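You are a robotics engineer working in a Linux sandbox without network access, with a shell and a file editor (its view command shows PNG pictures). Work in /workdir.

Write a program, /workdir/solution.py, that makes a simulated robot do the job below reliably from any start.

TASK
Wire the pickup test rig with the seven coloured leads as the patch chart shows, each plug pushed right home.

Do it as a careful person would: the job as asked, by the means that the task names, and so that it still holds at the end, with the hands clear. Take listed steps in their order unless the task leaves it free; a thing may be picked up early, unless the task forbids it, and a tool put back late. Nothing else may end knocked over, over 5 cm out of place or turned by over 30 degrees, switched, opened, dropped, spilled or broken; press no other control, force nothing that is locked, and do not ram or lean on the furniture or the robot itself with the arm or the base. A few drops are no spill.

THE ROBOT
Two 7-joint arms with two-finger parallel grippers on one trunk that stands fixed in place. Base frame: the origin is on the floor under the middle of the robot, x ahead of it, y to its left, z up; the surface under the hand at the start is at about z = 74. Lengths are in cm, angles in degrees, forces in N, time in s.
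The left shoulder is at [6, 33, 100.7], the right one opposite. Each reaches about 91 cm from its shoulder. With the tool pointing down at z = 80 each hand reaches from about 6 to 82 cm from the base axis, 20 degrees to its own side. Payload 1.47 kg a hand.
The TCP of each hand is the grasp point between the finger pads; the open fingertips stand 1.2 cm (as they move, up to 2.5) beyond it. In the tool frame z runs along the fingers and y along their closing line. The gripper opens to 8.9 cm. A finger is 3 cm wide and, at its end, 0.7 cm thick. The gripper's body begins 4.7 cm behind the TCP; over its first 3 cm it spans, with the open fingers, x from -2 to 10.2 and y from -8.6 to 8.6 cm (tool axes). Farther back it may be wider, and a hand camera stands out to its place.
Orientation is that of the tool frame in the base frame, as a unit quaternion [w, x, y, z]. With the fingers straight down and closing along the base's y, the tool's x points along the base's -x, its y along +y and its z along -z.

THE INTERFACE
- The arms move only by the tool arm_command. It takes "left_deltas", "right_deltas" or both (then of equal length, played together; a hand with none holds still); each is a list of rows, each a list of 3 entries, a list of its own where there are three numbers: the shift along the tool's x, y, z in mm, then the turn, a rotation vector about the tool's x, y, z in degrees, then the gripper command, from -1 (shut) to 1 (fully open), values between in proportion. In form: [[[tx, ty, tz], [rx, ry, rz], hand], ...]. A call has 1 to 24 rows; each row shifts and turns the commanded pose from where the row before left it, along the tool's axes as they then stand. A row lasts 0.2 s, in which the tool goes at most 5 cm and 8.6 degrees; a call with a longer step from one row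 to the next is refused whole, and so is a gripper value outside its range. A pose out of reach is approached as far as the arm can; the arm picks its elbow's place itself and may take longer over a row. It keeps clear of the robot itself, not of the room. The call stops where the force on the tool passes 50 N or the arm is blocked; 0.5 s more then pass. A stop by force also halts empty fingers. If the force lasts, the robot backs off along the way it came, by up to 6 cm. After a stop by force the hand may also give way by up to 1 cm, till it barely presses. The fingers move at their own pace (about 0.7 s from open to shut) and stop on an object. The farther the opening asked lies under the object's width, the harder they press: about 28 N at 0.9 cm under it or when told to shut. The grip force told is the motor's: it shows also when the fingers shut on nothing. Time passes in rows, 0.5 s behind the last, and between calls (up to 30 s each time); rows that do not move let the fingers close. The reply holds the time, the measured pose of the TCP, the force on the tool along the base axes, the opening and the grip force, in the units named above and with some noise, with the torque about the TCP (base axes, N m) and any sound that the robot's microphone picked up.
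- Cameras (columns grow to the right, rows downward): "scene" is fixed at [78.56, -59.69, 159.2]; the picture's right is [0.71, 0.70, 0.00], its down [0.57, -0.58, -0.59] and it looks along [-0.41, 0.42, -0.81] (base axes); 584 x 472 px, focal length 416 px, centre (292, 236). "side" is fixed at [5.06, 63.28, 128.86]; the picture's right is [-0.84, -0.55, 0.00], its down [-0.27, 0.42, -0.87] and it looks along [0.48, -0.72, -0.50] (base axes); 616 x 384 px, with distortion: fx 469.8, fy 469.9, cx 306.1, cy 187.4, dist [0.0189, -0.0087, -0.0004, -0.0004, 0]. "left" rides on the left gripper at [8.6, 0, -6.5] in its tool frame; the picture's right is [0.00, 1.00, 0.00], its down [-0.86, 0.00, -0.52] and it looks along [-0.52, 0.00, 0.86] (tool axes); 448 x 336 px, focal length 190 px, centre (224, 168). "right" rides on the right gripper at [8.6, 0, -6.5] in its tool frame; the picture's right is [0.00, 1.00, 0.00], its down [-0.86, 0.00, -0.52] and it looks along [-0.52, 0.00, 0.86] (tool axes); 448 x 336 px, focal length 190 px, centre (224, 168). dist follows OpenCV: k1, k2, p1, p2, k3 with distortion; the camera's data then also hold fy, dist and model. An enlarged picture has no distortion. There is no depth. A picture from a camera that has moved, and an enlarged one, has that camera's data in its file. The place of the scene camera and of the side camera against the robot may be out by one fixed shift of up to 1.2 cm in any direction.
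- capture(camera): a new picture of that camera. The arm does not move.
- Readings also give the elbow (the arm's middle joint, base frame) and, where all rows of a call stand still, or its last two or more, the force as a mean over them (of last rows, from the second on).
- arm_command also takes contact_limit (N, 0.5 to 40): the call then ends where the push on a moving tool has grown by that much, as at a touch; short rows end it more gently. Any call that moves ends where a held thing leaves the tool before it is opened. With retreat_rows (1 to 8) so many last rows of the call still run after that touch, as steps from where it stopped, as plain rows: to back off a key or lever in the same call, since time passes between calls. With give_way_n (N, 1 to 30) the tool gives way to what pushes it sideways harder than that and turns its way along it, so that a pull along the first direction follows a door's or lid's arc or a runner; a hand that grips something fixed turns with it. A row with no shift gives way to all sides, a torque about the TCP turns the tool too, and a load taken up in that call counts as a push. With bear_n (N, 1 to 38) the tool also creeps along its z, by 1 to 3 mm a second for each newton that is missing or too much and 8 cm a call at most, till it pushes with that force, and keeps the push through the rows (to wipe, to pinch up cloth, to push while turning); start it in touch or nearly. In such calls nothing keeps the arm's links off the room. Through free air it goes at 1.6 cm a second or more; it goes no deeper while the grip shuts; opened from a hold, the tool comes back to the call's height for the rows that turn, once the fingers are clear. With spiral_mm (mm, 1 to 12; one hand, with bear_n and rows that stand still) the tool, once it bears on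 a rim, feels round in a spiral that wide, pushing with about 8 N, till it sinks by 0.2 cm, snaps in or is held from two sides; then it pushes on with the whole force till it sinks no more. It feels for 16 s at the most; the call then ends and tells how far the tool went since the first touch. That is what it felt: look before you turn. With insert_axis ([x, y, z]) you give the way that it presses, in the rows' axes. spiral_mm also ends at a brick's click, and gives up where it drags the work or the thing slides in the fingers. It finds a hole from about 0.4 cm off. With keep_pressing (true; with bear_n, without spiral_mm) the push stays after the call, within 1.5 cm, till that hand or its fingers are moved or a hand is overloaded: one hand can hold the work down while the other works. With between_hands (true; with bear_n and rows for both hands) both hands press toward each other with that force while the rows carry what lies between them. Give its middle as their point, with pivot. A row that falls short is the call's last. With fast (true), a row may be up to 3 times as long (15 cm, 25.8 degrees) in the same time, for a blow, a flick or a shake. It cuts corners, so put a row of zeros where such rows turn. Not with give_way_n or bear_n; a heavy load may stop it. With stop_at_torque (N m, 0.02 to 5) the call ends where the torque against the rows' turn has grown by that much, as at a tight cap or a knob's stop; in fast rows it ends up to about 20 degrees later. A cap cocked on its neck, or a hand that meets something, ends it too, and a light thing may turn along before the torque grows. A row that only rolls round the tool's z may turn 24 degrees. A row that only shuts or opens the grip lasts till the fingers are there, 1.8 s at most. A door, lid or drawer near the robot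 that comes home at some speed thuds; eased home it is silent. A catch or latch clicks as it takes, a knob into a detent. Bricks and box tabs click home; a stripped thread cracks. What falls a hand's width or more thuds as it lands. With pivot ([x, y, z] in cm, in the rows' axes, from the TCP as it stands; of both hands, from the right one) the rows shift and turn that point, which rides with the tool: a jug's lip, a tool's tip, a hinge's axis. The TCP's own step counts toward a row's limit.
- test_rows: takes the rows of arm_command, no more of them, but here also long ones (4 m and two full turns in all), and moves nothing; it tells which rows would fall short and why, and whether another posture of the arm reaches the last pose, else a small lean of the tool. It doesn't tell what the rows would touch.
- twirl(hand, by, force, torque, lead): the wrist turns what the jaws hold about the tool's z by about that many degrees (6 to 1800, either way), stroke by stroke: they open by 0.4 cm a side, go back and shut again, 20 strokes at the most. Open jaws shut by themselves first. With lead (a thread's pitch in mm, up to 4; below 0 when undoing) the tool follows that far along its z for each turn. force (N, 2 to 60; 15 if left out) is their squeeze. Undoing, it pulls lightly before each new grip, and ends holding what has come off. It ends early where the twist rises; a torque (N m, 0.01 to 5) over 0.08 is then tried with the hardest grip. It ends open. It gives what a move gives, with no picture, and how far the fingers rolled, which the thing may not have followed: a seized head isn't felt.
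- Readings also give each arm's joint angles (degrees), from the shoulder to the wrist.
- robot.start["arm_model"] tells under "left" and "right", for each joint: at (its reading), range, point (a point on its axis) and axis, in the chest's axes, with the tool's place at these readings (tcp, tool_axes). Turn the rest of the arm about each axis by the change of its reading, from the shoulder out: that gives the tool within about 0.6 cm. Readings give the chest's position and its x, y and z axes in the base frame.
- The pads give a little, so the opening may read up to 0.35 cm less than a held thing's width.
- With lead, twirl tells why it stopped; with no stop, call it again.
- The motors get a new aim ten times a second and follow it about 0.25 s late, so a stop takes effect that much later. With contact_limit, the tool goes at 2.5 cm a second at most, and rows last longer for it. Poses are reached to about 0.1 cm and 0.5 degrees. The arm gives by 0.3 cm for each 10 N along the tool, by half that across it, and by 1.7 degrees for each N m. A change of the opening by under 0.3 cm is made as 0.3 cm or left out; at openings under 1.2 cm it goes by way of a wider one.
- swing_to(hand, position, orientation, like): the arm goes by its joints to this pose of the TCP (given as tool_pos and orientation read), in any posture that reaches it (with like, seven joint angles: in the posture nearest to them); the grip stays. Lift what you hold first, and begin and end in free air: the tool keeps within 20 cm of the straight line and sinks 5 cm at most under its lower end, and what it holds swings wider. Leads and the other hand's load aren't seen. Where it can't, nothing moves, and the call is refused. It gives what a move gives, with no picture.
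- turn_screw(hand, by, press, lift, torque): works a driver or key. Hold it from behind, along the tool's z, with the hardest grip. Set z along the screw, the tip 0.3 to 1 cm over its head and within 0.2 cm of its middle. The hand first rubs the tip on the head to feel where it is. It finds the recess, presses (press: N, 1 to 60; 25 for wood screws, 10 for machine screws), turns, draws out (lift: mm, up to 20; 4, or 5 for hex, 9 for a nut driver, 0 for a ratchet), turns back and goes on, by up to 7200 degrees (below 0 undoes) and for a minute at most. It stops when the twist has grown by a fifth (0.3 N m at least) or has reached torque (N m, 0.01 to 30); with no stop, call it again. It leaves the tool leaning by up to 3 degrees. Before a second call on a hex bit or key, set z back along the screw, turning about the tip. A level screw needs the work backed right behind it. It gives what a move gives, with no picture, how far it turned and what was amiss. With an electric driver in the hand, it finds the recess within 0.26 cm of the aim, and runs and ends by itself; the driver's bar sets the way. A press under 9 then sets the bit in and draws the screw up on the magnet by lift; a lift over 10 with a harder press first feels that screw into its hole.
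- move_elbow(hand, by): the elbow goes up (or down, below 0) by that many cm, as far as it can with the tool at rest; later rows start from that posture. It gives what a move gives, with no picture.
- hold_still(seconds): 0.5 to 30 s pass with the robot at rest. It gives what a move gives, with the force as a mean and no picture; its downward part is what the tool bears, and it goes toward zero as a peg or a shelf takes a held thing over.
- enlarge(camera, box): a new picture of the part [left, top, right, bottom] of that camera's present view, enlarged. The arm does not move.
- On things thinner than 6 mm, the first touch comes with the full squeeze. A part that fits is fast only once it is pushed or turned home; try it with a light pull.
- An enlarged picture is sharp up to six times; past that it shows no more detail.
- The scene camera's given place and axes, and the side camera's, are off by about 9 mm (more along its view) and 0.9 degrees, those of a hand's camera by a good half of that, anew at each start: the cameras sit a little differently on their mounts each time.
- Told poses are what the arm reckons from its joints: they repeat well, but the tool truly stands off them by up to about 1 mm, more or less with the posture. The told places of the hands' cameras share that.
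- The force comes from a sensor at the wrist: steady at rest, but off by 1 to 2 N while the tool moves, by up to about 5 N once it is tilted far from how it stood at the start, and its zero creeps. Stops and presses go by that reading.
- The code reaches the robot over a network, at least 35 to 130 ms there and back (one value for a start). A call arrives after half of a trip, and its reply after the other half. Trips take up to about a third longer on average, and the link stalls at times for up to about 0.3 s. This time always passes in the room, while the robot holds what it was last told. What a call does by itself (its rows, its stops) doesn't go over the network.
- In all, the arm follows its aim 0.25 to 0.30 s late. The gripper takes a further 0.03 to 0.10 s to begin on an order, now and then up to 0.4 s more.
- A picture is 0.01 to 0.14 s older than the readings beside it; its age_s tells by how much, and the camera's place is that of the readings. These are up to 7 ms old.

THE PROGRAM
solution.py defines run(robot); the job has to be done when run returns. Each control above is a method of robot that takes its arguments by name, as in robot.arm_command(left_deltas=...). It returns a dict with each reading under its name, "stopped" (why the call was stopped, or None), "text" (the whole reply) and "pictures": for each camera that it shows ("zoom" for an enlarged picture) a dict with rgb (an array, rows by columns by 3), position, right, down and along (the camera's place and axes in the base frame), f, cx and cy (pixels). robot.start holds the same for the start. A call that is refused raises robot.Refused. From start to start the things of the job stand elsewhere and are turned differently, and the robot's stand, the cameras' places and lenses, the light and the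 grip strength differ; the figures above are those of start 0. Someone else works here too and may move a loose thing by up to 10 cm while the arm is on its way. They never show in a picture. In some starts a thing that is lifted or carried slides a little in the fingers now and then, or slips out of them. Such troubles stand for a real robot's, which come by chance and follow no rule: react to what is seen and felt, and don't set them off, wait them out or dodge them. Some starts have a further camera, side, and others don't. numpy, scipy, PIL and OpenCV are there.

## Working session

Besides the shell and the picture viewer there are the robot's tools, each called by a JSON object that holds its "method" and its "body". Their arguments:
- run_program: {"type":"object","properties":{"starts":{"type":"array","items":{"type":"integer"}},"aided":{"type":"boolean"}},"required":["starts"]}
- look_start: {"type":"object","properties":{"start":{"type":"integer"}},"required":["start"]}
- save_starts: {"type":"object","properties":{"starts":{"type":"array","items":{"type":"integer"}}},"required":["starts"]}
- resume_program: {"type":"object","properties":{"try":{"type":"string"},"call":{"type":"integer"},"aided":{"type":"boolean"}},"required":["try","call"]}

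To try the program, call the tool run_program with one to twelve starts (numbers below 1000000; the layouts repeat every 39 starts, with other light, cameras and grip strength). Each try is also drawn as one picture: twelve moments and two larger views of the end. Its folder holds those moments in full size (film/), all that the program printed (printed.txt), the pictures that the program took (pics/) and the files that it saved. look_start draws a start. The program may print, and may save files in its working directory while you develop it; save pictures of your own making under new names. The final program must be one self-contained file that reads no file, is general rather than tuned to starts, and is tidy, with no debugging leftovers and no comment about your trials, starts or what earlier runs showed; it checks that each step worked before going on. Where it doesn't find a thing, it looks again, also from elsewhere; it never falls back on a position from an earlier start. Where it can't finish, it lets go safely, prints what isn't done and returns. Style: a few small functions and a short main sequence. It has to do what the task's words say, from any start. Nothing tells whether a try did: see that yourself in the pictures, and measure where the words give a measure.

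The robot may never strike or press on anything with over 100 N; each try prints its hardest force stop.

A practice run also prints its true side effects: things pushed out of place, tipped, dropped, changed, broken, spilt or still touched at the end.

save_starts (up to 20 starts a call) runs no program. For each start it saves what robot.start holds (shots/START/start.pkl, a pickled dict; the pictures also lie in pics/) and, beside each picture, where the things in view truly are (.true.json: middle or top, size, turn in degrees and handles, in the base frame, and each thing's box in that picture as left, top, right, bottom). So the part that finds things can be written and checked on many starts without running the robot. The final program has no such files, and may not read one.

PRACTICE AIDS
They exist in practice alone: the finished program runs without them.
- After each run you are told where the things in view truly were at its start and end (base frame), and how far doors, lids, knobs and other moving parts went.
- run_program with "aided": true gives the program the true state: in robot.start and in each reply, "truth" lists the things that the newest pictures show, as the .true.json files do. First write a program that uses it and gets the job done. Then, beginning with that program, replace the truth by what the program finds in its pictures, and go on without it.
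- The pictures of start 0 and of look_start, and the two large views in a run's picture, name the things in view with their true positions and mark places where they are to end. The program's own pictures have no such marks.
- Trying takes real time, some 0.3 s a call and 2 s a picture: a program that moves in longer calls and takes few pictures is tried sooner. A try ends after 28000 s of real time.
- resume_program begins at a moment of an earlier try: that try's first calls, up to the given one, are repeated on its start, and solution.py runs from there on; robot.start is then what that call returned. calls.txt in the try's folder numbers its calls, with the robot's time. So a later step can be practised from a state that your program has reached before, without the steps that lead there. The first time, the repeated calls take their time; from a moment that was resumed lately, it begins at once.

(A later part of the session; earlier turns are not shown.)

```bash
cd /workdir; cat src/c_plugs.py src/c_chart.py src/d_hold.py src/d_look.py
```

```text
# ---------------------------------------------------------------- finding plugs

# A plug along its axis, from the middle of its barrel.
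BARREL, RADIUS, TIP, RELIEF = 1.3, 0.69, 4.3, -2.3
# Each lead's colour over the bench's: logarithms of the ratios in red, green and blue.
SHADES = {"red": (-0.01, -0.65, -0.49), "blue": (-0.85, -0.41, 0.26), "yellow": (0.15, 0.15, -0.8),
          "green": (-0.77, -0.05, -0.23), "white": (0.16, 0.29, 0.51), "orange": (0.17, -0.16, -0.5),
          "purple": (-0.33, -0.59, 0.24)}
Plug = namedtuple("Plug", "centre axis")


def ramp(x, low, high):
    return np.clip((x - low) / (high - low), 0, 1)


def split_light(logs):
    light = np.mean(logs, -1, keepdims=True)
    return logs - light, light


def log_image(rgb):
    return np.log(cv2.GaussianBlur(rgb.astype(np.float32), (0, 0), 0.7) + 8)


def over_bench(rgb, tint):
    """A picture's hue and lightness against the bench's, whose hue is about tint."""
    hue, light = split_light(log_image(rgb))
    for _ in range(2):
        bench = np.linalg.norm(hue - tint, axis=2) < 0.08
        if bench.mean() > 0.03:
            tint = np.median(hue[bench], 0)
    light = light[..., 0]
    usual = np.percentile(light[bench] if bench.mean() > 0.03 else light, 60)
    weight = (bench & (np.abs(light - usual) < 0.35)).astype(np.float32)
    level = ((cv2.blur(light * weight, (61, 61)) + 0.05 * usual) / (cv2.blur(weight, (61, 61)) + 0.05))
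    return hue - tint, light - level


def likeness(hue, light, colour, bounce):
    """From 0 to 1, how much each pixel has this colour when that much of its light comes off the bench."""
    own, white = (split_light(np.array(SHADES[name]))[0] for name in (colour, "white"))
    wanted = own - bounce * white * (colour != "white")
    along = hue @ wanted / (wanted @ wanted)
    across = np.linalg.norm(hue - along[..., None] * wanted, axis=2) / np.linalg.norm(wanted)
    pure = ramp(across / np.maximum(along, 0.6), 0.5, 0.27)
    if colour == "white":                           # told from grey by its lightness
        return pure * ramp(along, 0.14, 0.34) * ramp(light - 0.65 * along, -0.95, -0.7)
    grey = max(white @ wanted / (wanted @ wanted), 0)
    return pure * ramp(along, 0.2 + 0.8 * grey, 0.7 + 0.3 * grey) * ramp(light, -2.2, -1.85)


def plug_maps(view, colour, standing=False):
    """Per pixel: is it the barrel's colour, is it black, is it anything but bench, may it be the barrel."""
    hue, light = over_bench(view.rgb, view.tint)
    barrel = np.max([likeness(hue, light, colour, bounce) for bounce in ((0, 1) if standing else (0,))], 0)
    black = ramp(light, -0.3, -0.8) * (1 - barrel)
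    thing = ramp(np.linalg.norm(hue, axis=2) + 0.3 * np.abs(light), 0.08, 0.2)
    maybe = barrel
    if standing and colour == "white":              # its side takes on the bench's hue
        strength = np.linalg.norm(hue, axis=2)
        maybe = np.maximum(barrel, ramp(strength - 0.4 * light, 0.03, 0.1) * ramp(strength, 0.35, 0.2) * ramp(light, -1.1, -0.8))
    return np.dstack([barrel, black, thing, maybe]).astype(np.float32)


ALONG, ACROSS = np.mgrid[-3.1:5:0.14, -1.12:1.13:0.14]


def plug_misfit(view, maps, plug):
    """What a view shows about a plug less what it should: barrel, cord, strain relief and pin."""
    ray = unit(plug.centre - view.position)
    side = np.cross(plug.axis, ray)
    sine = max(np.linalg.norm(side), 0.2)
    seen = view.sample(maps, plug.centre + ALONG[..., None] * plug.axis + ACROSS[..., None] * side / sine)
    cap = np.sqrt(np.maximum(RADIUS ** 2 - ACROSS ** 2, 0)) * (plug.axis @ ray) / sine
    ends = np.where(ALONG * cap < 0, np.where(np.abs(ACROSS) > 0.35, np.abs(cap), 0), np.abs(cap))

    def inside(distance):
        return ramp(distance, -0.15, 0.15)

    barrel = inside(RADIUS - np.abs(ACROSS)) * inside(BARREL + ends - np.abs(ALONG))
    relief = inside(0.3 - np.abs(ACROSS)) * inside(-BARREL - ends - 0.1 - ALONG) * inside(ALONG - RELIEF - 0.1)
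    pin = inside(0.32 - np.abs(ACROSS)) * inside(TIP - ALONG)
    near_pin = (ALONG > BARREL + ends + 0.2) & (np.abs(ACROSS) < 0.7)
    cord = (ALONG < RELIEF - 0.3) & (np.abs(ACROSS) < 0.2)
    telling = (np.abs(ALONG) < 2.3) * (1 - 0.7 * near_pin * pin) + 0.7 * (cord | (ALONG >= 2.3) & (pin == 0) & near_pin)
    lead = barrel + cord
    return ((seen[..., 0] * (1 - lead) + (seen[..., 3] - 1) * lead) * telling, (seen[..., 1] - 1) * relief * 1.4,
            (seen[..., 2] - pin) * near_pin * 0.5 * (1 - abs(plug.axis[2])))   # an upright pin mirrors the bench


def plug_cost(sights, plug):
    return np.mean([sum(np.sum(m ** 2) for m in plug_misfit(*sight, plug)) for sight in sights]) / 183


def fit_plug(sights, guess, slides, swings):
    """The pose that best explains the views, shifted from guess along slides and with its axis bent along swings."""
    def posed(x):
        bend = x[len(slides):] @ swings / 3
        return Plug(guess.centre + x[:len(slides)] @ slides + bend * BARREL / 2, unit(guess.axis + bend))

    def misfit(x):
        return np.concatenate([m.ravel() for sight in sights for m in plug_misfit(*sight, posed(x))] + [x])

    x = np.zeros(len(slides) + len(swings))
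    for _ in range(12):
        jac = np.stack([(misfit(x + d) - misfit(x - d)) / 0.1 for d in 0.05 * np.eye(len(x))], 1)
        change = np.linalg.lstsq(jac, -misfit(x), rcond=None)[0]
        x += min((change * k for k in (0.5, 1, 2, 4)), key=lambda c: np.sum(misfit(x + c) ** 2))
        if np.abs(change).max() < 0.005:
            break
    return posed(x)


def find_plugs(views, colour, centre, half, heights, hanging=False):
    """The plugs of a colour that the views agree on, the best match first."""
    sights = [(view, plug_maps(view, colour, hanging)) for view in views]
    layers, scores = np.stack([grid(np.r_[centre[:2], z], half, 0.25) for z in heights]), []
    for view, maps in sights:
        size = 0.35 * view.f / np.linalg.norm(view.position - centre)
        blob = cv2.GaussianBlur(maps[..., 0], (0, 0), size) - cv2.GaussianBlur(maps[..., 0], (0, 0), 4 * size)
        scores.append([view.sample(blob, layer) for layer in layers])
    rises = (-1, -1.7, -4) if hanging else (0, -0.6, -1.7)
    axes = [unit(heading(a) + UP * rise) for rise in rises for a in range(0, 360, 20)] + [-UP]
    found = []
    for at in peaks(np.mean(scores, 0), 9, 0.28)[:8]:
        guess = min((Plug(layers[at], axis) for axis in axes), key=lambda p: plug_cost(sights, p))
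        if plug_cost(sights, guess) < 0.8:
            swings = frame(guess.axis, np.array([0.1, 0.2, 1]))[:, :2].T
            found.append(fit_plug(sights, guess, np.eye(3), swings))
            if not hanging:
                found.append(fit_plug(sights, Plug(found[-1].centre, -found[-1].axis), np.eye(3), swings))
    found, plugs = sorted(((plug_cost(sights, plug), plug) for plug in found), key=lambda f: f[0]), []
    for cost, plug in found:
        if cost < min(0.28, found[0][0] + 0.1) and all(np.linalg.norm(plug.centre - other.centre) > 1.2 for other in plugs):
            plugs.append(plug)
            LOG('   found', colour, round(cost, 2), plug.centre, plug.axis)
    if hanging and found and not plugs: LOG('   best only', round(found[0][0], 2))
    return plugs


# ---------------------------------------------------------------- the chart

# On the sheet, from the middle of its foot: the dot of each socket, and the panels as (left, right, low, high, shade).
DOTS = {name: (4.53 * i - 17, height) for names, height in ((list("123456") + ["OUT"], 8), ("ABCDEF", 19))
        for i, name in enumerate(names)} | {"IN": (16.85, 8)}
PANELS = [(-19.4, 8.3, 17.9, 26, (-0.13, -0.32, -0.67)), (-19.5, 12.8, 3.5, 9.7, (-0.38, -0.31, -0.25)),
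          (14.1, 19.7, 3.2, 14.7, (-0.78, -0.52, -0.33))]


def spot_dots(view, rig):
    """The likeliest places of the dots on the sheet that leans behind the rig."""
    u, v = np.mgrid[-20.5:20.5:0.25, 2:27:0.25]
    template = sum(((u > left) & (u < right) & (v > low) & (v < high))[..., None] * np.float32(shade)
                   for left, right, low, high, shade in PANELS)
    image = log_image(view.rgb)
    image -= np.median(image, (0, 1))
    plane, found = np.moveaxis(np.mgrid[-38:38:0.25, 1:28:0.25], 0, -1), []
    for x, yaw in product(np.arange(17, 36, 0.5), np.arange(-20, 21, 2)):
        foot, axes = rig.at([x, -17, -RIG_HEIGHT]), np.array([[0, -1, 0], [0.5, 0, 0.866]]) @ turn(UP, rig.yaw + yaw).T
        scores = cv2.matchTemplate(view.sample(image, foot + plane @ axes), template, cv2.TM_CCOEFF_NORMED)
        _, score, _, at = cv2.minMaxLoc(scores)
        found.append((score, foot + (plane[at[::-1]] - [u.min(), v.min()] + list(DOTS.values())) @ axes))
    return [dots for score, dots in sorted(found, key=lambda f: -f[0])[:30] if score > 0.35]


def chart_wiring(view, rig):
    """(colour, selector's socket, other socket) for each lead, or None if the view leaves doubt."""
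    image, shades, names = log_image(view.rgb), np.array(list(SHADES.values())), list(DOTS)
    for dots in spot_dots(view, rig):
        seen = view.sample(image, dots[None])[0]
        misses = np.linalg.norm((seen - seen.mean(0))[:, None] - (shades - shades.mean(0)), axis=2).reshape(2, 7, 7)
        near, far = (list(linear_sum_assignment(row)[1]) for row in misses)
        if max(misses[0, range(7), near].max(), misses[1, range(7), far].max()) < 0.45:
            LOG('   chart', rig.local(dots[3]), misses[0, range(7), near].max().round(2), misses[1, range(7), far].max().round(2))
            return [(list(SHADES)[colour], names[near.index(colour)], names[7 + i]) for i, colour in enumerate(far)]
    return None


def read_chart(hand, rig):
    for x, y, distance, slant in [(26, -17, 42, 0.6), (20, -17, 40, 0.5), (32, -17, 46, 0.7), (26, -25, 42, 0.8), (26, -9, 42, 0.8)]:
        view = hand.look_from(rig.at([x, y, 2]), distance, (slant, 0), 1.4, (0, 20, -20))
        wiring = view and chart_wiring(view, rig)
        if wiring:
            return wiring
    raise Setback("the chart cannot be read")


# ---------------------------------------------------------------- holds

GAP, SKIN = 2.7, 0.4                                # the opening before a grasp; the fingertips' rounding
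FIRM = Plug(np.array([1.05, 0, 1.95]), np.array([0.6428, 0, 0.766]))      # the hold that can push a plug home
LANE = -9.5                                         # the free strip before the selector, in the rig's frame
Grasp = namedtuple("Grasp", "cost plug held pose")


def gripper_outline():
    """Points SKIN inside the gripper and its camera, in the tool frame."""
    zs, thick, wide = np.array([(-22, 4.2, 4.6), (-14, 4, 4.8), (-9, 3.2, 5), (-4.7, 2.3, 6.1), (-2, 0, GAP / 2 + 1.7),
                                (1.2, 0, GAP / 2 + 1.1), (2.1, 0, GAP / 2 + 0.3)]).T
    points = [(x, y, z) for x, z in [(8, -6.4), (10, -7.5), (11.6, -9.5), (9, -12), (-6.6, -9.4), (-6.6, -14)]
              for y in (-1.6, 0, 1.6)]
    for z, i, j in product(np.r_[-22:-8:2, -7.7:1.5:1, 2.1], (-1, 0, 1), (-1, 1)):
        points.append((i * 1.15, j * np.interp(z, zs, wide), z))
        if z < -4:
            points.append((i * np.interp(z, zs, thick), j * 3, z))
    return np.array(points)


OUTLINE = gripper_outline()


def hold(angle, depth):
    """Where a plug lies in the tool frame when the fingertips meet its barrel at this angle and depth."""
    axis = np.array([np.sin(np.radians(angle)), 0, np.cos(np.radians(angle))])
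    return Plug(2.1 * UP + 0.15 * axis - (1.15 * abs(axis[2]) - depth) * frame(axis, -UP)[:, 0], axis)


def holding(held, plug, back):
    """The tool pose that puts the held plug at this place, with the gripper on the side back."""
    axes = frame(plug.axis, back) @ frame(held.axis, -UP).T
    return plug.centre - axes @ held.centre, axes


def room(rig, pose):
    """How far the gripper at a pose stays off the table and off the rig."""
    points = pose[0] + OUTLINE @ pose[1].T
    return points[:, 2].min() - rig.table - SKIN, rig.clearance(points).min() - SKIN


class Clutter:
    """What else stands or lies on the table about a place."""
    CELL, HALF = 0.25, 24

    def __init__(self, rig, views, centre):
        self.centre = np.r_[centre[:2], rig.table + 0.4]
        points = grid(self.centre, self.HALF, self.CELL)
        maps = [(view, np.dstack([1 - plug_maps(view, "red")[..., 2], np.ones(view.rgb.shape[:2], np.float32)])) for view in views]
        layers = []
        for height in (0, 2.5, 5, 7.5):
            bench, seen = np.moveaxis([view.sample(image, points + height * UP) for view, image in maps], -1, 0)
            layers.append((1 - bench.max(0)) * (seen.sum(0) > 1.5))
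        self.covered, disc = layers[0], cv2.getStructuringElement(cv2.MORPH_ELLIPSE, (9, 9))
        open_table = (rig.clearance(points) > 5) & (rig.local(points)[..., 0] > LANE - 3)
        bulky = np.any([ndimage.binary_opening((layer > 0.5) & open_table, disc) for layer in layers], 0)
        bulky[0, 0] = True
        self.distance = (ndimage.distance_transform_edt(~bulky) - ndimage.distance_transform_edt(bulky)) * self.CELL

    def value(self, plan, points):
        cells = ((points - self.centre)[:, :2] + self.HALF) / self.CELL
        return ndimage.map_coordinates(plan, cells.T, order=1, mode="nearest")

    def cost(self, pose):
        """Grows as the gripper nears bulky things or its fingertips come down on something."""
        points = pose[0] + OUTLINE @ pose[1].T
        height = points[:, 2] - self.centre[2]
        nearest = np.min(self.value(self.distance, points) + 0.4 * np.maximum(height - 13, 0))
        low = height < 1
        return 2 * max(2.5 - nearest, 0) + (3 * self.value(self.covered, points[low]).mean() if low.any() else 0)


def grasps(rig, clutter, plugs, tried):
    """The clear ways to take one of the plugs, the best first; poses that were tried come later."""
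    found = []
    for plug, angle, roll in product(plugs, (90, 70, 110, 50, 130), range(-180, 180, 20)):
        back = turn(plug.axis, roll) @ frame(plug.axis, UP + [1e-3, 0, 0])[:, 0]
        for depth in (0.8, 0.5, 0.2):
            held = hold(angle, depth)
            pose = holding(held, plug, back)
            table, boxes = np.minimum(room(rig, pose), room(rig, shifted(pose, -3 * pose[1][:, 2])))
            if table > 0 and boxes > 0.2:
                cost = (clutter.cost(pose) + (abs(roll) / 60) ** 2 * (1.2 + plug.axis[2]) + 2 * (1 + pose[1][2, 2])
                        + max(1 - boxes, 0) - depth)
                cost += 1.5 * sum(np.linalg.norm(pose[0] - earlier[0]) < 1.5 and pose[1][:, 2] @ earlier[1][:, 2] > 0.92 for earlier in tried)
                found.append(Grasp(cost, plug, held, pose))
                break
    return sorted(found, key=lambda grasp: grasp.cost)


def upright(rig, socket, height):
    """A plug standing over a socket, its tip so high above the rim."""
    return Plug(rig.socket(socket) + UP * (height + TIP), -UP)


def leans(rig, socket, held):
    """The sides to which the gripper can lean over a socket, the best first."""
    wanted = (120, 135, 105, 150) if SOCKETS[socket][0] == 0 else (-90, -75, -105, -60, -120)
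    home = upright(rig, socket, BARREL - TIP)
    sides = [rig.axes @ heading(angle) for angle in wanted]
    return [side for side in sides if room(rig, holding(held, home, side))[1] > -0.1]


# ---------------------------------------------------------------- watching a held plug

FINE = 0.025
STRIP = np.moveaxis(np.mgrid[-3.2:5.5:FINE, -1:1.001:FINE], 0, -1)         # along and across the firm hold
ARC = np.radians(np.linspace(-1, 1, 13))
# The barrel's front edge, its rear edge and the pin's tip: their outlines, and their places along and toward the camera.
EDGES = (np.c_[0.17 * (np.cos(60 * ARC) - 1), 0.7 * np.sin(60 * ARC)], np.c_[0 * ARC, 0.7 * np.sin(60 * ARC)],
         np.c_[0.33 * (np.cos(np.clip(130 * ARC, -1.6, 1.6)) - 1) - 0.8 * ramp(np.abs(130 * ARC), 1.6, 2.3),
               0.3 * np.sin(np.clip(130 * ARC, -1.6, 1.6))])
MARKS = np.array([[1.275, RADIUS], [-1.275, RADIUS], [4.38, 0.1]])
ASIDE = np.array([0.0, 1.0, 0.0])


def holds_barrel(hand):
    return hand.loaded and abs(hand.read("finger_gap") - 2 * RADIUS) < 0.25


def edge_scores(hand):
    """From a new picture, how well each of the plug's outlines fits at each point of the strip."""
    position, axes = hand.pose
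    view = hand.look(position + axes @ (FIRM.centre + FIRM.axis), 2.2)
    points = position + (FIRM.centre + STRIP @ [FIRM.axis, ASIDE]) @ axes.T
    strip = view.sample(log_image(view.rgb), points, cv2.BORDER_REPLICATE)
    slopes = np.stack(np.gradient(cv2.GaussianBlur(strip, (0, 0), 1), axis=(0, 1)), -1)
    scores = np.zeros((3, *strip.shape[:2]))
    for score, outline, contrast in zip(scores, EDGES, (0.05, 0.07, 0.03)):
        for point, (u, v) in zip(outline, unit(np.gradient(outline, axis=0))):
            across, along = np.linalg.norm(slopes @ [v, -u], axis=2), np.linalg.norm(slopes @ [u, v], axis=2)
            score += ndimage.shift(np.tanh(np.maximum(across - 1.5 * along, 0) / contrast), -point / FINE, order=1)
    return scores / len(ARC)


def find_marks(scores):
    """Where the three outlines lie on the strip, and how sure each is."""
    front, rear, tip = (ndimage.gaussian_filter(scores, (0, 1, 1)) * (np.abs(STRIP[..., 1]) < 0.28)).max(2)
    along = STRIP[:, 0, 0]
    ahead = along - along[:, None]
    front = (front - 0.3 * np.abs(ahead - 2.72)) * (np.abs(ahead - 2.65) < 0.4)
    tip = (tip - 0.1 * np.abs(ahead - 5.67)) * (np.abs(ahead - 5.5) < 0.8)
    r = np.argmax((2 * rear + front.max(1) + tip.max(1)) * (along < -0.3))
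    f, t = front[r].argmax(), tip[r].argmax()
    lead = tip[r, t] - tip[r, np.abs(along - along[t]) > 0.15].max()
    LOG('   marks', along[[f, r, t]], np.array([front[r, f], rear[r], tip[r, t], lead]))
    sure = ramp(front[r, f], 0.65, 0.74), ramp(rear[r], 0.4, 0.55), ramp(tip[r, t], 0.7, 0.78) * ramp(lead, 0.1, 0.2)
    return along[[f, r, t]], np.array(sure)


def moved_hold(slide, sink, tilt):
    """The firm hold after the plug has slid along its axis, sunk away from the camera and tilted that way."""
    away = np.cross(FIRM.axis, ASIDE)
    return Plug(FIRM.centre + slide * FIRM.axis + sink * away, unit(FIRM.axis + tilt * away))


def check_hold(hand, leeway, in_socket=False):
    """Look how the plug now lies between the pads; further off than leeway, it no longer counts as held deep."""
    if not holds_barrel(hand):
        return
    scores = [edge_scores(hand)]
    if not in_socket:                               # the background shifts, the plug does not
        hand.follow([shifted(hand.pose, 1.5 * UP)])
        scores.append(edge_scores(hand))
    along, sure = find_marks(np.mean(scores, 0))
    lens = LENS + LENS_AXES @ hand.mount[:3]
    rays = unit(FIRM.centre + np.outer(along, FIRM.axis) - lens)

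    def misfit(x):
        plug = moved_hold(*x)
        marks = plug.centre + MARKS @ [plug.axis, np.cross(ASIDE, plug.axis)]
        return np.r_[400 * sure * [1, 1, not in_socket] * np.cross(unit(marks - lens), rays)[:, 1], x / [2, 0.3, 0.07]]

    slide, sink, tilt = least_squares(misfit, np.zeros(3)).x
    LOG('   hold', hand.name, np.array([slide, sink, tilt, sink + TIP * tilt]))
    if sure.any():
        real = ramp(abs(sink) + TIP * abs(tilt), 0.15, 0.45)        # less than that is the picture's own scatter
        hand.held = moved_hold(slide, real * sink, real * tilt)
    hand.deep = sure.any() and max(slide, -slide / 2, abs(sink), 3 * abs(tilt)) < leeway
```

```bash
cd /workdir; cat src/e_work.py src/e_take.py
```

```text
# ---------------------------------------------------------------- the bench

HANG = 33                                           # a level plug so high over the table has the other's tip on it
LOOKOUTS = [(-5, 14), (12, 16), (-5, -42), (10, -48), (-9, -5), (-9, -25), (8, -5), (8, -25), (3, 30), (3, -62)]


class Bench:
    """The two hands, the rig, and where each lead was last seen."""

    def __init__(self, robot):
        self.hands = self.left, self.right = Hand(robot, "left"), Hand(robot, "right")
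        self.left.other, self.right.other = self.right, self.left
        self.rig, self.busy, self.places, self.tried = None, None, {}, []
        self.left.park()
        self.right.park()

    def use(self, hand):
        """Give the bench to this hand, or to none; the hand that had it is parked."""
        if self.busy not in (hand, None):
            self.busy.park()
        self.busy = hand
        return hand

    def hands_for(self, place):
        return (self.left, self.right) if self.rig.local(place)[1] > 3 else (self.right, self.left)


def find_rig(bench):
    hand = bench.use(bench.right)
    for x, y, distance in [(47, -5, 46), (45, -18, 40), (45, 10, 40), (55, -5, 40), (35, -5, 40)]:
        view = hand.look_from(np.array([x, y, WORK_HEIGHT + RIG_HEIGHT]), distance, (0.1, 0), 1.3)
        rig = view and spot_rig(view, WORK_HEIGHT + RIG_HEIGHT)
        if rig:
            return rig
    raise Setback("the rig is not in sight")


def calibrate(bench, hand, rig):
    """Learn from the sockets how the hand's camera sits and tints; return the rig as this hand sees it."""
    side, middle, hand.mount = bench.use(hand).side, rig.at([3, -17, 0]), np.zeros(6)
    stations = [(32, 0, 0.15, 0), (28, -50, 0, -0.15), (36, 0, 0.4, 0), (28, 35, 0.1, -0.3), (30, -25, 0.05, -0.5),
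                (33, 25, 0.45, 0.3), (33, -30, 0.5, -0.4), (34, 15, -0.2, 0), (31, 0, 0.2, 0.45), (34, 0, 0.7, 0)]
    views = (hand.look_from(middle, distance, (x, y * side), 1.6, (azimuth * side, 0)) for distance, azimuth, x, y in stations)
    views = list(islice((view for view in views if view and len(socket_pixels(view, rig, 1.6)) >= 7), 5))
    hand.mount, rig = fit_mount(views, rig)
    strip = grid(rig.at([LANE, -15, -RIG_HEIGHT]), (3, 12), 0.5)
    colours = np.vstack([View(view.picture, hand.mount).sample(view.rgb, strip).reshape(-1, 3) for view in views])
    hand.tint = np.median(split_light(np.log(colours[colours.min(1) > 30] + 8.0))[0], 0)
    return rig


def settled(rig, plug):
    """The plug, laid flat on the table if it nearly is."""
    if plug.centre[2] < rig.table + RADIUS + 0.35 and abs(plug.axis[2]) < 0.22:
        return Plug(np.r_[plug.centre[:2], rig.table + RADIUS], unit(plug.axis * [1, 1, 0]))
    return plug


def views_of(bench, place, distance, zoom):
    """Views of a place from three sides, none from behind the rig."""
    ahead = max(0.1, (bench.rig.local(place)[0] - 12) / distance)
    slants = [(ahead, -0.45), (ahead, 0.45), (ahead + 0.4, 0), (3 * ahead - 0.6, 0)]
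    for hand in bench.hands_for(place):
        bench.use(hand).open_to(FULL_OPENING)
        views = list(islice(filter(None, (hand.look_from(place, distance, slant, zoom) for slant in slants)), 3))
        if len(views) >= 2:
            return views
    return []


def loose_plugs(bench, views, colour, place, half):
    rig = bench.rig
    plugs = find_plugs(views, colour, place, half, rig.table + np.arange(RADIUS, 10, 0.5)) if views else []
    return [settled(rig, plug) for plug in plugs if -17 < rig.local(plug.centre)[0] < 32 and not any(
        np.linalg.norm(plug.centre - upright(rig, socket, HOME).centre) < 1.5 for socket in rig.seated)][:2]


def locate(bench, colour):
    """The loose plugs of a lead and the clutter about them: where it was last seen, or else anywhere."""
    rig = bench.rig
    lookouts = [rig.at([x, y, -RIG_HEIGHT]) for x, y in LOOKOUTS]
    while True:
        if colour in bench.places:
            place = bench.places.pop(colour)
            views = views_of(bench, place, 33, 2.0)
            plugs = loose_plugs(bench, views, colour, place, 13)
            if plugs:
                bench.places[colour] = np.mean([plug.centre for plug in plugs], 0)
                return plugs, Clutter(rig, views, bench.places[colour])
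        if not lookouts:
            raise Setback(f"the {colour} lead is not in sight")
        place = lookouts.pop(0)
        views = views_of(bench, place, 38, 1.7)
        for other in [colour] + [c for c in SHADES if c not in bench.places and c not in rig.seated.values() and c != colour]:
            plugs = loose_plugs(bench, views, other, place, 16)
            if plugs:
                bench.places[other] = np.mean([plug.centre for plug in plugs], 0)


# ---------------------------------------------------------------- taking a lead into both hands

def refit(hand, colour, plug, zoom, slides, swings):
    """The plug as a close look shows it, or None if it isn't there."""
    view = hand.look(plug.centre + plug.axis, zoom)
    sights = [(view, plug_maps(view, colour, plug.axis[2] < -0.7))]
    found = fit_plug(sights, plug, np.array(slides), np.reshape(swings, (-1, 3)))
    LOG('   refit', round(plug_cost(sights, found), 2), (found.centre - plug.centre) @ frame(plug.axis, hand.pose[1][:, 0]), (found.axis - plug.axis) @ frame(plug.axis, hand.pose[1][:, 0]))
    return found if plug_cost(sights, found) < 0.5 else None


def ready(hand):
    return hand.deep and holds_barrel(hand)


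def grip(hand, colour, held, deep):
    hand.open_to(0)
    hand.held, hand.deep = held, deep
    if not holds_barrel(hand):
        hand.open_to(GAP)
        raise Setback(f"the {hand.name} hand missed the {colour} plug")


def let_go(hand):
    """Open, back away along the fingers and rise; where a cord catches on the gripper, go round it."""
    _, aside, ahead = hand.pose[1].T
    detours = [(UP, GAP), (UP + aside, 2.2), (UP - aside, 5), (UP + ahead, 2.2), (aside, 8), (-aside, GAP)] * 2
    hand.open_to(GAP)
    for way, distance in ((-ahead, 10), (UP, 7)):
        start = hand.pose[0]
        while hand.feel(shifted(hand.pose, way * max(distance - (hand.pose[0] - start) @ way, 1)), 5, step=0.3) and detours:
            LOG('   caught', hand.name, hand.read('force'), (hand.pose[0] - start) @ hand.pose[1], hand.reading['stopped'][:30])
            detour, gap = detours.pop(0)
            hand.play(hand.rows([shifted(hand.pose, -way * np.clip((hand.pose[0] - start) @ way, 0, 1.5))], step=0.5))
            hand.open_to(gap)
            hand.feel(shifted(hand.pose, 2.5 * unit(detour)), 5, step=0.3)


def in_lane(rig, hand, aside, height):
    """A place over the lane straight before the robot, so far toward the hand's side."""
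    return rig.at([LANE, rig.local(rig.origin * [1, 0, 1])[1] + aside * hand.side, height - RIG_HEIGHT])


def presenting(hand, place):
    """The tool pose that holds a plug upright at a place, the gripper leaning to its own side."""
    return holding(FIRM, Plug(place, -UP), heading(90 * hand.side))


def take(hand, colour, grasp, route):
    """Come down gently over a lying plug, look at it once more, and grasp it."""
    (*way, near), roll = route
    hand.open_to(GAP + 1)
    hand.follow(way, roll)
    hand.raise_elbow()
    if hand.feel(near, 8, step=0.5):
        raise Setback(f"something stands in the way to the {colour} plug")
    hand.follow([near])
    axis, sight = grasp.plug.axis, unit(grasp.plug.centre - hand.pose[0] - hand.pose[1] @ LENS)
    plane = frame(UP if axis[2] == 0 else sight, axis)[:, :2].T
    plug = refit(hand, colour, grasp.plug, 3, plane, plane[1:])
    if not plug:
        raise Setback(f"the {colour} plug has moved")
    hand.open_to(GAP)
    pose = holding(grasp.held, plug, -grasp.pose[1][:, 2])
    if hand.feel(standoff(pose, 1.5), 8, step=0.5):
        raise Setback(f"something stands in the way to the {colour} plug")
    hand.follow([standoff(pose, 1.5)])
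    if hand.feel(pose, 4):
        hand.follow([shifted(hand.pose, 0.12 * UP)])
    grip(hand, colour, grasp.held, False)


def pick_up(bench, colour):
    """Lift a lead by one plug and carry it round the rig to the lane."""
    rig = bench.rig
    plugs, clutter = locate(bench, colour)
    bench.use(None)
    for grasp, hand in product(grasps(rig, clutter, plugs, bench.tried)[:12], bench.hands_for(plugs[0].centre)):
        y = rig.local(grasp.plug.centre)[1]
        corner = rig.at([LANE, max(y, 12) if y > 3 else min(y, -45) if y < -37 else y, HANG + 4 - RIG_HEIGHT])
        places = np.r_[grasp.pose[0][:2], corner[2]], corner
        way = [shifted(grasp.pose, 8 * UP)] + [hand.hovering(place, facing(grasp.pose[1])) for place in places]
        route = hand.route(standoff(grasp.pose, 6), [grasp.pose] + way)
        if route:
            LOG(' pick', hand.name, round(grasp.cost, 1), rig.local(grasp.plug.centre), grasp.plug.axis, grasp.held.axis, grasp.pose[1][:, 2])
            bench.tried.append(grasp.pose)
            take(bench.use(hand), colour, grasp, route)
            hand.follow(way, step=2.5)
            return hand
    raise Setback(f"no hand can take the {colour} lead")


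def bring(hand, goal):
    """Carry what the hand holds to a pose, over everything."""
    route = hand.route(goal)
    if not route:
        raise Setback(f"the {hand.name} hand cannot bring the lead to the lane")
    hand.follow(*route, step=2.5)


def dangle(rig, holder, slack):
    """Let the lead hang still from this hand alone: its free plug is set on the table and slowly lifted off."""
    other, length = holder.other, HANG - np.interp(holder.held.axis[2], (-1, 0, 1), (-2.5, 0, 4.5))
    high, low = (holder.hovering(in_lane(rig, holder, 3, length + lift), 90 * holder.side) for lift in (2, -slack))
    if other.loaded:
        other.follow([presenting(other, in_lane(rig, other, 8, 16))], step=2.5)
    else:
        holder.rise(high[0][2])
        bring(holder, holder.hovering(holder.pose[0], 90 * holder.side))
        holder.raise_elbow()                        # the roll has swung it toward the trunk
    bring(holder, high)
    holder.follow([low], step=1)
    if other.loaded:
        other.follow([presenting(other, in_lane(rig, other, 3, 8))], step=2.5)
    other.open_to(FULL_OPENING)
    holder.play(holder.rest(4))
    holder.follow([high], step=0.25)


def hanging_plugs(hand, colour, place):
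    """The plugs that hang near a place, seen from three sides; failing that, once they have had time to settle, from two."""
    sides = [angle * hand.side for angle in (90, 130, 50)]
    for counts in ((3,), (3,), (3, 2)):
        views = list(filter(None, (hand.look_from(place, 26, -1.1 * heading(side), 2.8, (side,)) for side in sides)))
        for some in (some for count in counts for some in combinations(views, count)):
            plugs = find_plugs(some, colour, place, 7, place[2] + np.arange(-4, 7, 0.5), True)
            if plugs:
                return [plug for plug in plugs if plug.axis[2] < -0.55]
        hand.robot.hold_still(seconds=10)
    return []


def catch(rig, hand, colour):
    """Take the hanging plug deep between the fingers; one that hangs aslant is first lifted to make room."""
    place, holder = in_lane(rig, hand, 2.5, TIP + 2), hand.other
    LOG('   joints', hand.name, hand.read('joint angles').round()[:3], holder.read('joint angles').round()[:3])
    if abs(hand.read("joint angles")[0]) > 125:     # the shoulder has wound itself up
        hand.follow([shifted(hand.pose, 12 * heading(90 * hand.side))])
        hand.park()
    for plug, lift, lean in product(hanging_plugs(hand, colour, place), (0, 4, 8), (90, 110, 130, 150)):
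        plug, back = Plug(plug.centre + lift * UP, plug.axis), frame(plug.axis, heading(lean * hand.side))[:, 0]
        pose, lifted = holding(FIRM, plug, back), shifted(holder.pose, lift * UP)
        way = [shifted(pose, 5 * back), pose]
        if min(room(rig, way[0]) + room(rig, pose)) > 1.2 and hand.reaches(way) and (not lift or holder.reaches([lifted])):
            LOG(' hangs', hand.name, plug.centre - place, plug.axis, lean, lift, hand.read('joint angles').round()[:3])
            if lift:
                holder.follow([lifted], step=0.3)
            hand.open_to(GAP + 1.5)
            hand.follow(way[:1])
            hand.follow(way[1:], step=1)
            grip(hand, colour, FIRM, True)
            TRUTH(hand, 'shut', hand.held)
            check_hold(hand, 0.45)
            return
    raise Setback(f"the {colour} plug does not hang free")


def take_both_ends(bench, colour, slack):
    """Get one plug of the lead deep into each hand."""
    for _ in range(5):
        if all(map(ready, bench.hands)):
            return
        holder = max(bench.hands, key=lambda hand: (ready(hand), hand.loaded))
        if not holder.loaded:
            holder = pick_up(bench, colour)
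        dangle(bench.rig, holder, slack)
        catch(bench.rig, holder.other, colour)
    raise Setback(f"the {colour} plugs do not stay in the hands")
```

```bash
cd /workdir; cat src/f_plug.py src/y_debug.py src/z_main.py src/z_fault.py; cat w/build.sh
```

```text
# ---------------------------------------------------------------- plugging

HOME, ALOFT = BARREL - TIP, 13                      # heights of a plug's tip over the rim
SPRING = 2.45                                       # a tip this deep in a socket has passed its spring


def carry(bench, left, right):
    """Move both plugs at once to these places, so that the lead stays slack between them."""
    moves = [(hand, presenting(hand, place)) for hand, place in zip(bench.hands, (left, right))]
    count = max(len(hand.rows([goal], step=2.5)) for hand, goal in moves)
    stopped = bench.left.play(*(hand.rows(waypoints(hand.pose, goal, count=count)) + hand.rest(2) for hand, goal in moves))
    if stopped or max(np.linalg.norm(hand.pose[0] - goal[0]) for hand, goal in moves) > 2:
        raise Setback(f"the hands did not get there: {stopped or 'out of reach'}")


def gather(bench):
    """Bring the two held plugs side by side, high over the lane."""
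    carry(bench, *(in_lane(bench.rig, hand, 6, RIG_HEIGHT + TIP + ALOFT) for hand in bench.hands))


def tip_of(hand):
    return hand.plug.centre + TIP * hand.plug.axis


def sight_rim(rig, hand, socket, side):
    """The socket's mouth as this arm reckons it, from two heights on the way down."""
    expected, sights = rig.socket(socket), []
    for height in (10, 3):
        hand.follow([holding(hand.held, upright(rig, socket, height), side)], step=2)
        view = hand.look(expected, 4)
        ring = find_ring(view, expected, 0.6)
        if ring is not None:
            sights.append((ring, (view.position - ring) / (view.position - ring)[2]))
    if not sights:
        LOG('   ring unseen')
        return expected
    (ring, ray), (apart, spread) = sights[-1], np.subtract(sights[0], sights[-1])
    LOG('   ring', len(sights), (ring - expected) @ frame(UP, side), (-(apart @ spread) / (spread @ spread + 0.04)).round(2), apart @ frame(UP, side))
    return ring - ray * (apart @ spread) / (spread @ spread + 0.04)


def likeliest_spot(expected, dabs):
    """Where the socket most likely is: a dab on its mouth goes deeper than one beside it, and one in its middle enters."""
    spots = grid(expected, (0.9, 0.5), 0.03).reshape(-1, 3)
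    doubt = np.sum(((spots - expected)[:, :2] / [0.25, 0.14]) ** 2, 1)
    if dabs:
        apart = np.linalg.norm((spots[:, None] - dabs)[..., :2], axis=2)
        levels = np.array(dabs)[:, 2] + 0.3 * ramp(apart, 0.35, 0.05)
        misfit = (levels - np.median(levels, 1, keepdims=True)) / 0.1
        doubt += np.sum(2 * np.log1p(misfit ** 2) + 5 * ramp(apart, 0.2, 0.08), 1)
    return spots[doubt.argmin()]


def feel_for_socket(hand, rim, side):
    """Dab the plug's tip about the rim until it sinks in; return whether it did."""
    axes, dabs = frame(UP, side), []
    for _ in range(12):
        spot = rim + axes @ likeliest_spot(np.median(hand.misses[-3:], 0), dabs)
        touching = holding(hand.held, Plug(spot + TIP * UP, -UP), side)
        hand.follow([shifted(hand.pose, UP * max(0, touching[0][2] + 0.3 - hand.pose[0][2])), shifted(touching, 0.45 * UP)], step=1)
        hand.feel(shifted(touching, -1.3 * UP), 6, step=0.15)
        dabs.append((tip_of(hand) - rim) @ axes)
        if dabs[-1][2] < -0.5:
            hand.misses.append(dabs[-1] * [1, 1, 0])
            LOG('   probes', len(dabs), str(np.round(dabs, 2).tolist()).replace(', ', ','))
            return True
    LOG('   probes none', str(np.round(dabs, 2).tolist()).replace(', ', ','))
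    return False


def push(hand, forces, harder=lambda: True):
    """Push a plug down its socket, giving way sideways so that it does not bind; return whether it snapped home.

    The push goes through the forces while harder() allows it, and ends with a firm one.
    """
    way, hand.sounds = dict(insert_axis=(-UP @ hand.pose[1]).tolist(), give_way_n=1.5), ""
    for force in forces:
        z = hand.pose[0][2]
        hand.play(hand.rest(10), bear_n=force, **way)
        LOG('   push', force, round(hand.pose[0][2] - z, 2), hand.read('force'), hand.read('finger_gap'), hand.sounds)
        if "snap" in hand.sounds or not harder():
            break
    for force in (17, 2):
        z = hand.pose[0][2]
        hand.play(hand.rest(9), bear_n=force, **way)
        if force > 2: LOG('   last', force, round(hand.pose[0][2] - z, 2), hand.read('force'), hand.read('finger_gap'), hand.sounds)
    return "snap" in hand.sounds


def press_shoulder(hand, forces):
    """Pinch a plug that stands in its socket by the strain relief and push on its barrel; return whether it snapped."""
    top = hand.plug.centre + BARREL * UP
    for lift in (0.7, 1.2, 1.7):
        hand.open_to(GAP - 0.5)
        pinch = top + lift * UP - hand.pose[1] @ [1.0, 0, 2.1], hand.pose[1]
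        hand.follow([shifted(hand.pose, UP * (pinch[0] - hand.pose[0])[2]), pinch], step=1)
        hand.open_to(0)
        if hand.read("finger_gap") < 1.0:
            return push(hand, forces)
    return False


def pull_out(rig, hand, colour, socket, side):
    """Take a plug that stands in its socket deep between the fingers, and draw it out."""
    pose = holding(FIRM, upright(rig, socket, HOME + 0.1), side)
    hand.open_to(GAP)
    hand.follow([standoff(pose, 3)], step=2)
    hand.feel(pose, 6, step=0.4)
    grip(hand, colour, FIRM, True)
    rig.seated.pop(socket, None)
    for _ in range(4):
        hand.play(hand.rows([shifted(hand.pose, 0.5 * UP)], step=0.2) + hand.rest(2))
        LOG('   pull', hand.read('force'), hand.read('finger_gap'), hand.reading.get('heard'))
    hand.follow([shifted(hand.pose, 3 * UP)], step=0.5)
    TRUTH(hand, 'pulled', hand.held)


def slip_in(rig, hand, socket, side, angle):
    """Come down beside the socket and draw the pin across it, so that a cord over it is pushed aside."""
    low, aside = holding(hand.held, upright(rig, socket, 0.35), side), rig.axes @ heading(angle)
    hand.follow([shifted(low, out * aside + height * UP) for out, height in ((0, 9), (2.8, 9), (2.8, 0), (-2, 0), (0, 0))], step=1.5)


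def lean_for(rig, hand, socket):
    """The side to which the gripper leans over a socket."""
    for side in leans(rig, socket, FIRM):
        if hand.reaches([holding(FIRM, upright(rig, socket, height), side) for height in (10, HOME - 0.3)]):
            return side
    raise Setback(f"the {hand.name} hand cannot reach socket {socket}")


def drive_home(hand, rim):
    """Push an entered plug till it snaps, by its shoulder if it slides in the fingers; return whether it did.

    Only the socket's spring calls for a hard push: what holds the plug up beyond that is a cord.
    """
    if push(hand, (15, 19, 23, 27), lambda: 0.8 < rim[2] - tip_of(hand)[2] < SPRING):
        return True
    check_hold(hand, 0.8, in_socket=True)
    depth, slide = rim[2] - tip_of(hand)[2], (hand.held.centre - FIRM.centre) @ FIRM.axis
    LOG('   stuck', depth, slide)
    if depth < SPRING:
        return depth > 1.5 and press_shoulder(hand, (16, 22, 28))
    return slide < -0.4 and press_shoulder(hand, (16,))


def plug_in(bench, hand, colour, socket):
    """Bring the held plug over its socket, put it in, push it home and let go."""
    rig = bench.rig
    side = lean_for(rig, hand, socket)
    for approach in (None, 225, 45, 315, 135):
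        hand.follow([holding(hand.held, upright(rig, socket, 9), side)], step=2)
        check_hold(hand, 0.8)
        if not ready(hand):
            break
        rim = sight_rim(rig, hand, socket, side)
        if approach:
            slip_in(rig, hand, socket, side, approach)
        if feel_for_socket(hand, rim, side) and drive_home(hand, rim):
            LOG('   tip', hand.name, socket, round(bearing(side)), (tip_of(hand) - rim) @ frame(UP, side), hand.read('joint angles').round())
            rig.seated[socket] = colour
            LOG('   base', hand.look(rim + 1.2 * UP, 3.01) and '')
            let_go(hand)
            hand.park()
            return
        LOG('   retry', hand.look(rim + UP, 2.5) and '')
        SNAP(bench)
        if not holds_barrel(hand):
            pull_out(rig, hand, colour, socket, side)
        hand.follow([shifted(hand.pose, UP * (rim[2] + 1 - tip_of(hand)[2]))], step=0.4)
    hand.deep = False
    raise Setback(f"the {colour} plug does not go into socket {socket}")


def unplug(bench, hand, colour, socket):
    """Take a lead's seated end out again, to get at its other end."""
    rig, other = bench.rig, hand.other
    if other.loaded:
        other.rise(rig.origin[2] + TIP + 6)
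        other.follow([presenting(other, rig.at([-6, SOCKETS[socket][1] + 9 * other.side, TIP + 6]))], step=2)
    side = lean_for(rig, hand, socket)
    route = hand.route(holding(FIRM, upright(rig, socket, 6), side))
    if not route:
        raise Setback(f"the {hand.name} hand cannot reach socket {socket}")
    hand.follow(*route)
    pull_out(rig, hand, colour, socket, side)
    regroup(bench, colour)


def connect(bench, colour, near, far, slack):
    """Plug one lead in: the right hand's end into the far socket, then the left hand's into the near one."""
    rig = bench.rig
    bench.use(None)
    if near in rig.seated:
        unplug(bench, bench.left, colour, near)
    elif far in rig.seated and not ready(bench.left):
        unplug(bench, bench.right, colour, far)
    if far not in rig.seated:
        take_both_ends(bench, colour, slack)
        gather(bench)
        carry(bench, rig.at([-6, SOCKETS[far][1] + 7, TIP + ALOFT]), upright(rig, far, ALOFT).centre)
        plug_in(bench, bench.right, colour, far)
    plug_in(bench, bench.left, colour, near)
    bench.busy = None


def lay_down(bench):
    """Put what the hands hold on the lane before them, and let go of it."""
    rig = bench.rig
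    for hand in sorted(bench.hands, key=lambda hand: -hand.pose[0][2]):
        if hand.loaded:
            _, y, z = rig.local(hand.pose[0])
            hand.play(hand.rows([(rig.at([LANE, y, height]), hand.pose[1]) for height in (max(z, 12), 4)], step=2))
    for hand in bench.hands:
        hand.open_to(GAP)


def regroup(bench, colour, afresh=False):
    """After a setback: hands that still have the lead keep it, unless all is begun afresh; the others get out of the way."""
    for hand in bench.hands:
        if hand.command == -1:
            bench.places[colour] = bench.rig.at([LANE / 2, bench.rig.local(hand.pose[0])[1], -RIG_HEIGHT])
    bench.busy = None
    if afresh:
        lay_down(bench)
    for hand in bench.hands:
        if not hand.loaded:
            let_go(hand)
            hand.park()
    if all(hand.loaded for hand in bench.hands):
        for hand in bench.hands:
            hand.rise(bench.rig.origin[2] + TIP + ALOFT)
        gather(bench)

np.set_printoptions(precision=2, suppress=True, linewidth=200)
import os
LOGF = []
def LOG(*a):
    with open('log.txt', 'a') as f:
        print(*a, file=f)
def TRUTH(hand, tag, held, world=False):
    if 'truth' not in hand.reading: return
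    t = hand.robot.capture(camera=hand.name).get('truth')
    t = t if isinstance(t, list) else t['things']
    P, A = hand.pose
    c, want = held if world else (P + A @ held.centre, A @ held.axis)
    for x in t:
        if 'plug' in x['name'] and np.linalg.norm(np.array(x['centre']) - c) < 3:
            LOG('   TRUTH', tag, x['centre'], x.get('yaw'), x.get('tilt'), 'off', (np.array(x['centre']) - c - want) @ frame(want, -A[:, 2]),
                'want tilt', round(np.degrees(np.arccos(-want[2])), 1), 'bearing', round(bearing(want)), 'gap', hand.read('finger_gap'))
import pickle
def SAVE(bench, **more):
    hands = {h.name: {k: v for k, v in vars(h).items() if k not in ('robot', 'other', 'reading')} for h in (bench.left, bench.right)}
    for h in hands.values(): h['held'] = h['held'] and tuple(h['held'])
    t = bench.right.robot.hold_still(seconds=0.5)['t']
    LOG('SAVED', t)
    pickle.dump(dict(hands=hands, rig=vars(bench.rig), places=bench.places, cam=CAM, more=more), open(f'state_{t:.1f}.pkl', 'wb'))
def LOAD(robot, path):
    d = pickle.load(open(path, 'rb')); CAM.update(d['cam'])
    bench = Bench.__new__(Bench); bench.hands = bench.left, bench.right = Hand(robot, 'left'), Hand(robot, 'right')
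    bench.left.other, bench.right.other = bench.right, bench.left
    for h in (bench.left, bench.right):
        vars(h).update(d['hands'][h.name]); h.held = h.held and Plug(*h.held)
    bench.rig = Rig(0, 0, 0, 0); vars(bench.rig).update(d['rig']); bench.places, bench.busy, bench.tried = d['places'], None, []
    return bench, d['more']
CAM = {}
def SNAP(bench, cam='scene', w=120):
    robot = bench.right.robot
    c = CAM.setdefault(cam, robot.start.get('pictures', {}).get(cam))
    d = bench.rig.at([-3, -15, 10]) - c['position']
    u = np.array([c['cx'] + c['f'] * (d @ c['right']) / (d @ c['along']), c['cy'] + c['f'] * (d @ c['down']) / (d @ c['along'])])
    H, W = c['rgb'].shape[:2]; h = w * H / W
    u = np.clip(u, [w, h], [W - w, H - h])
    robot.enlarge(camera=cam, box=[u[0] - w, u[1] - h, u[0] + w, u[1] + h])

import time
class Watch:
    """Dev watchdog: ends the try after so much real time or so many calls."""
    def __init__(self, robot, seconds=2700, calls=2400):
        self._r, self._end, self._left = robot, time.time() + seconds, calls
    def __getattr__(self, name):
        a = getattr(self._r, name)
        if name not in ('start', 'Refused'):
            self._left -= 1
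            if self._left < 0 or time.time() > self._end:
                LOG('WATCHDOG', self._left)
                raise RuntimeError('watchdog')
        return a


# ---------------------------------------------------------------- the job

def survey(bench):
    """Find the rig, calibrate both hands' cameras on it, and return the chart's wiring; or None."""
    for _ in range(3):
        try:
            rig = find_rig(bench)
            calibrate(bench, bench.left, rig)
            bench.rig = calibrate(bench, bench.right, rig)
            return read_chart(bench.right, bench.rig)
        except Setback as setback:
            print(f"Looking again: {setback}.")
            LOG('SETBACK', setback)
    return None


def unwired(rig, wiring):
    return [lead for lead in wiring if not all(socket in rig.seated for socket in lead[1:])]


def wire(bench, lead):
    """Plug a lead in, trying again after each setback; the hands end empty."""
    LOG('==', *lead, time.strftime('%H:%M:%S'))
    SAVE(bench)
    for attempt in range(7):
        try:
            if attempt:
                regroup(bench, lead[0], afresh=attempt % 3 == 0)
            if attempt < 6 and unwired(bench.rig, [lead]):
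                connect(bench, *lead, slack=2.5 + 2 * (attempt % 3))
            SNAP(bench)
            return
        except Setback as setback:
            print(f"Setback: {setback}.")
            LOG('SETBACK', setback, [h.read('joint angles').round() for h in bench.hands], [h.read('finger_gap') for h in bench.hands])
            SNAP(bench)


def is_empty(rig, views, socket):
    """Whether a view shows the socket's open mouth, or none shows a barrel standing on it."""
    mouth, barrel = grid(rig.socket(socket), 0.96, 0.04), grid(upright(rig, socket, HOME).centre, 0.3, 0.1)
    return (any(ring_scores(view, mouth, 0.04)[0][20:-20, 20:-20].max() > 0.55 for view in views)
            or all(view.sample(plug_maps(view, rig.seated[socket], True)[..., 0], barrel).mean() < 0.15 for view in views))


def inspect(bench):
    """Look at the plugged sockets again, and strike off those whose plug has come out."""
    rig = bench.rig
    for middle in (-7.5, -27.5):
        views = views_of(bench, rig.at([3, middle, 1]), 33, 2.0)
        for socket in [socket for socket in rig.seated if abs(SOCKETS[socket][1] - middle) < 10]:
            if views and is_empty(rig, views, socket):
                LOG('   EMPTY', socket)
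                bench.places[rig.seated.pop(socket)] = rig.socket(socket)


def run(robot):
    robot = Watch(robot)
    bench = Bench(robot)
    wiring = survey(bench)
    if not wiring:
        print("Not done: no lead is plugged in, as the rig or its chart could not be made out.")
    else:
        LOG(bench.rig.origin, bench.right.tint, bench.left.tint)
        for _ in range(2):
            if unwired(bench.rig, wiring):
                for lead in unwired(bench.rig, wiring):
                    wire(bench, lead)
                inspect(bench)
        for colour, near, far in unwired(bench.rig, wiring):
            print(f"Not done: the {colour} lead does not join {near} and {far}.")
        LOG('END', len(bench.rig.seated), bench.right.reading['t'])
    bench.use(None)


# dev only: open the fingers unasked at chosen moments, to practise the recovery
def _drop(hand, tag):
    LOG('FAULT', tag, hand.name)
    hand.robot.arm_command(**{hand.name + '_deltas': [[[0, 0, 0], [0, 0, 0], -0.2]] * 4})
    hand.robot.hold_still(seconds=1)
    hand.play(hand.rest(4))

_rng, _plan, _count = None, {}, {}
def _wrap(name, pick):
    inner = globals()[name]
    def outer(*a, **k):
        key = (name, _state['colour'])
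        _count[key] = _count.get(key, 0) + 1
        if _plan.get(_state['colour']) == (name, _count[key]):
            _drop(pick(*a), name)
        return inner(*a, **k)
    globals()[name] = outer
_state = dict(colour=None)
_wire = wire
def wire(bench, lead):
    _state['colour'] = lead[0]
    return _wire(bench, lead)
_wrap('dangle', lambda rig, holder, *a: holder)
_wrap('catch', lambda rig, hand, *a: hand.other)
_wrap('bring', lambda hand, *a: hand)
_wrap('carry', lambda bench, *a: bench.hands[_rng.integers(2)])
_wrap('sight_rim', lambda rig, hand, *a: hand)
_wrap('feel_for_socket', lambda hand, *a: hand if _rng.random() < 0.5 or not hand.other.loaded else hand.other)
_run = run
def run(robot):
    global _rng
    _rng = np.random.default_rng(int(abs(robot.start['right_tool_pos'][0] * 100 + robot.start['left_tool_pos'][1] * 10000)))
    spots = [('dangle', 1), ('dangle', 2), ('catch', 1), ('catch', 2), ('bring', 2), ('carry', 1), ('carry', 2), ('sight_rim', 1), ('sight_rim', 2), ('feel_for_socket', 1), ('feel_for_socket', 2)]
    for colour in _rng.choice(list(SHADES), 3, replace=False):
        _plan[str(colour)] = spots[_rng.integers(len(spots))]
    LOG('PLAN', _plan)
    _run(robot)
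cd /workdir; cat src/a_core.py src/b_rig.py src/c_plugs.py src/c_chart.py src/d_hold.py src/d_look.py src/e_work.py src/e_take.py src/f_plug.py src/y_debug.py src/z_main.py ${1:+src/$1.py} > solution.py; python3 -c "import ast;ast.parse(open('solution.py').read())"
```

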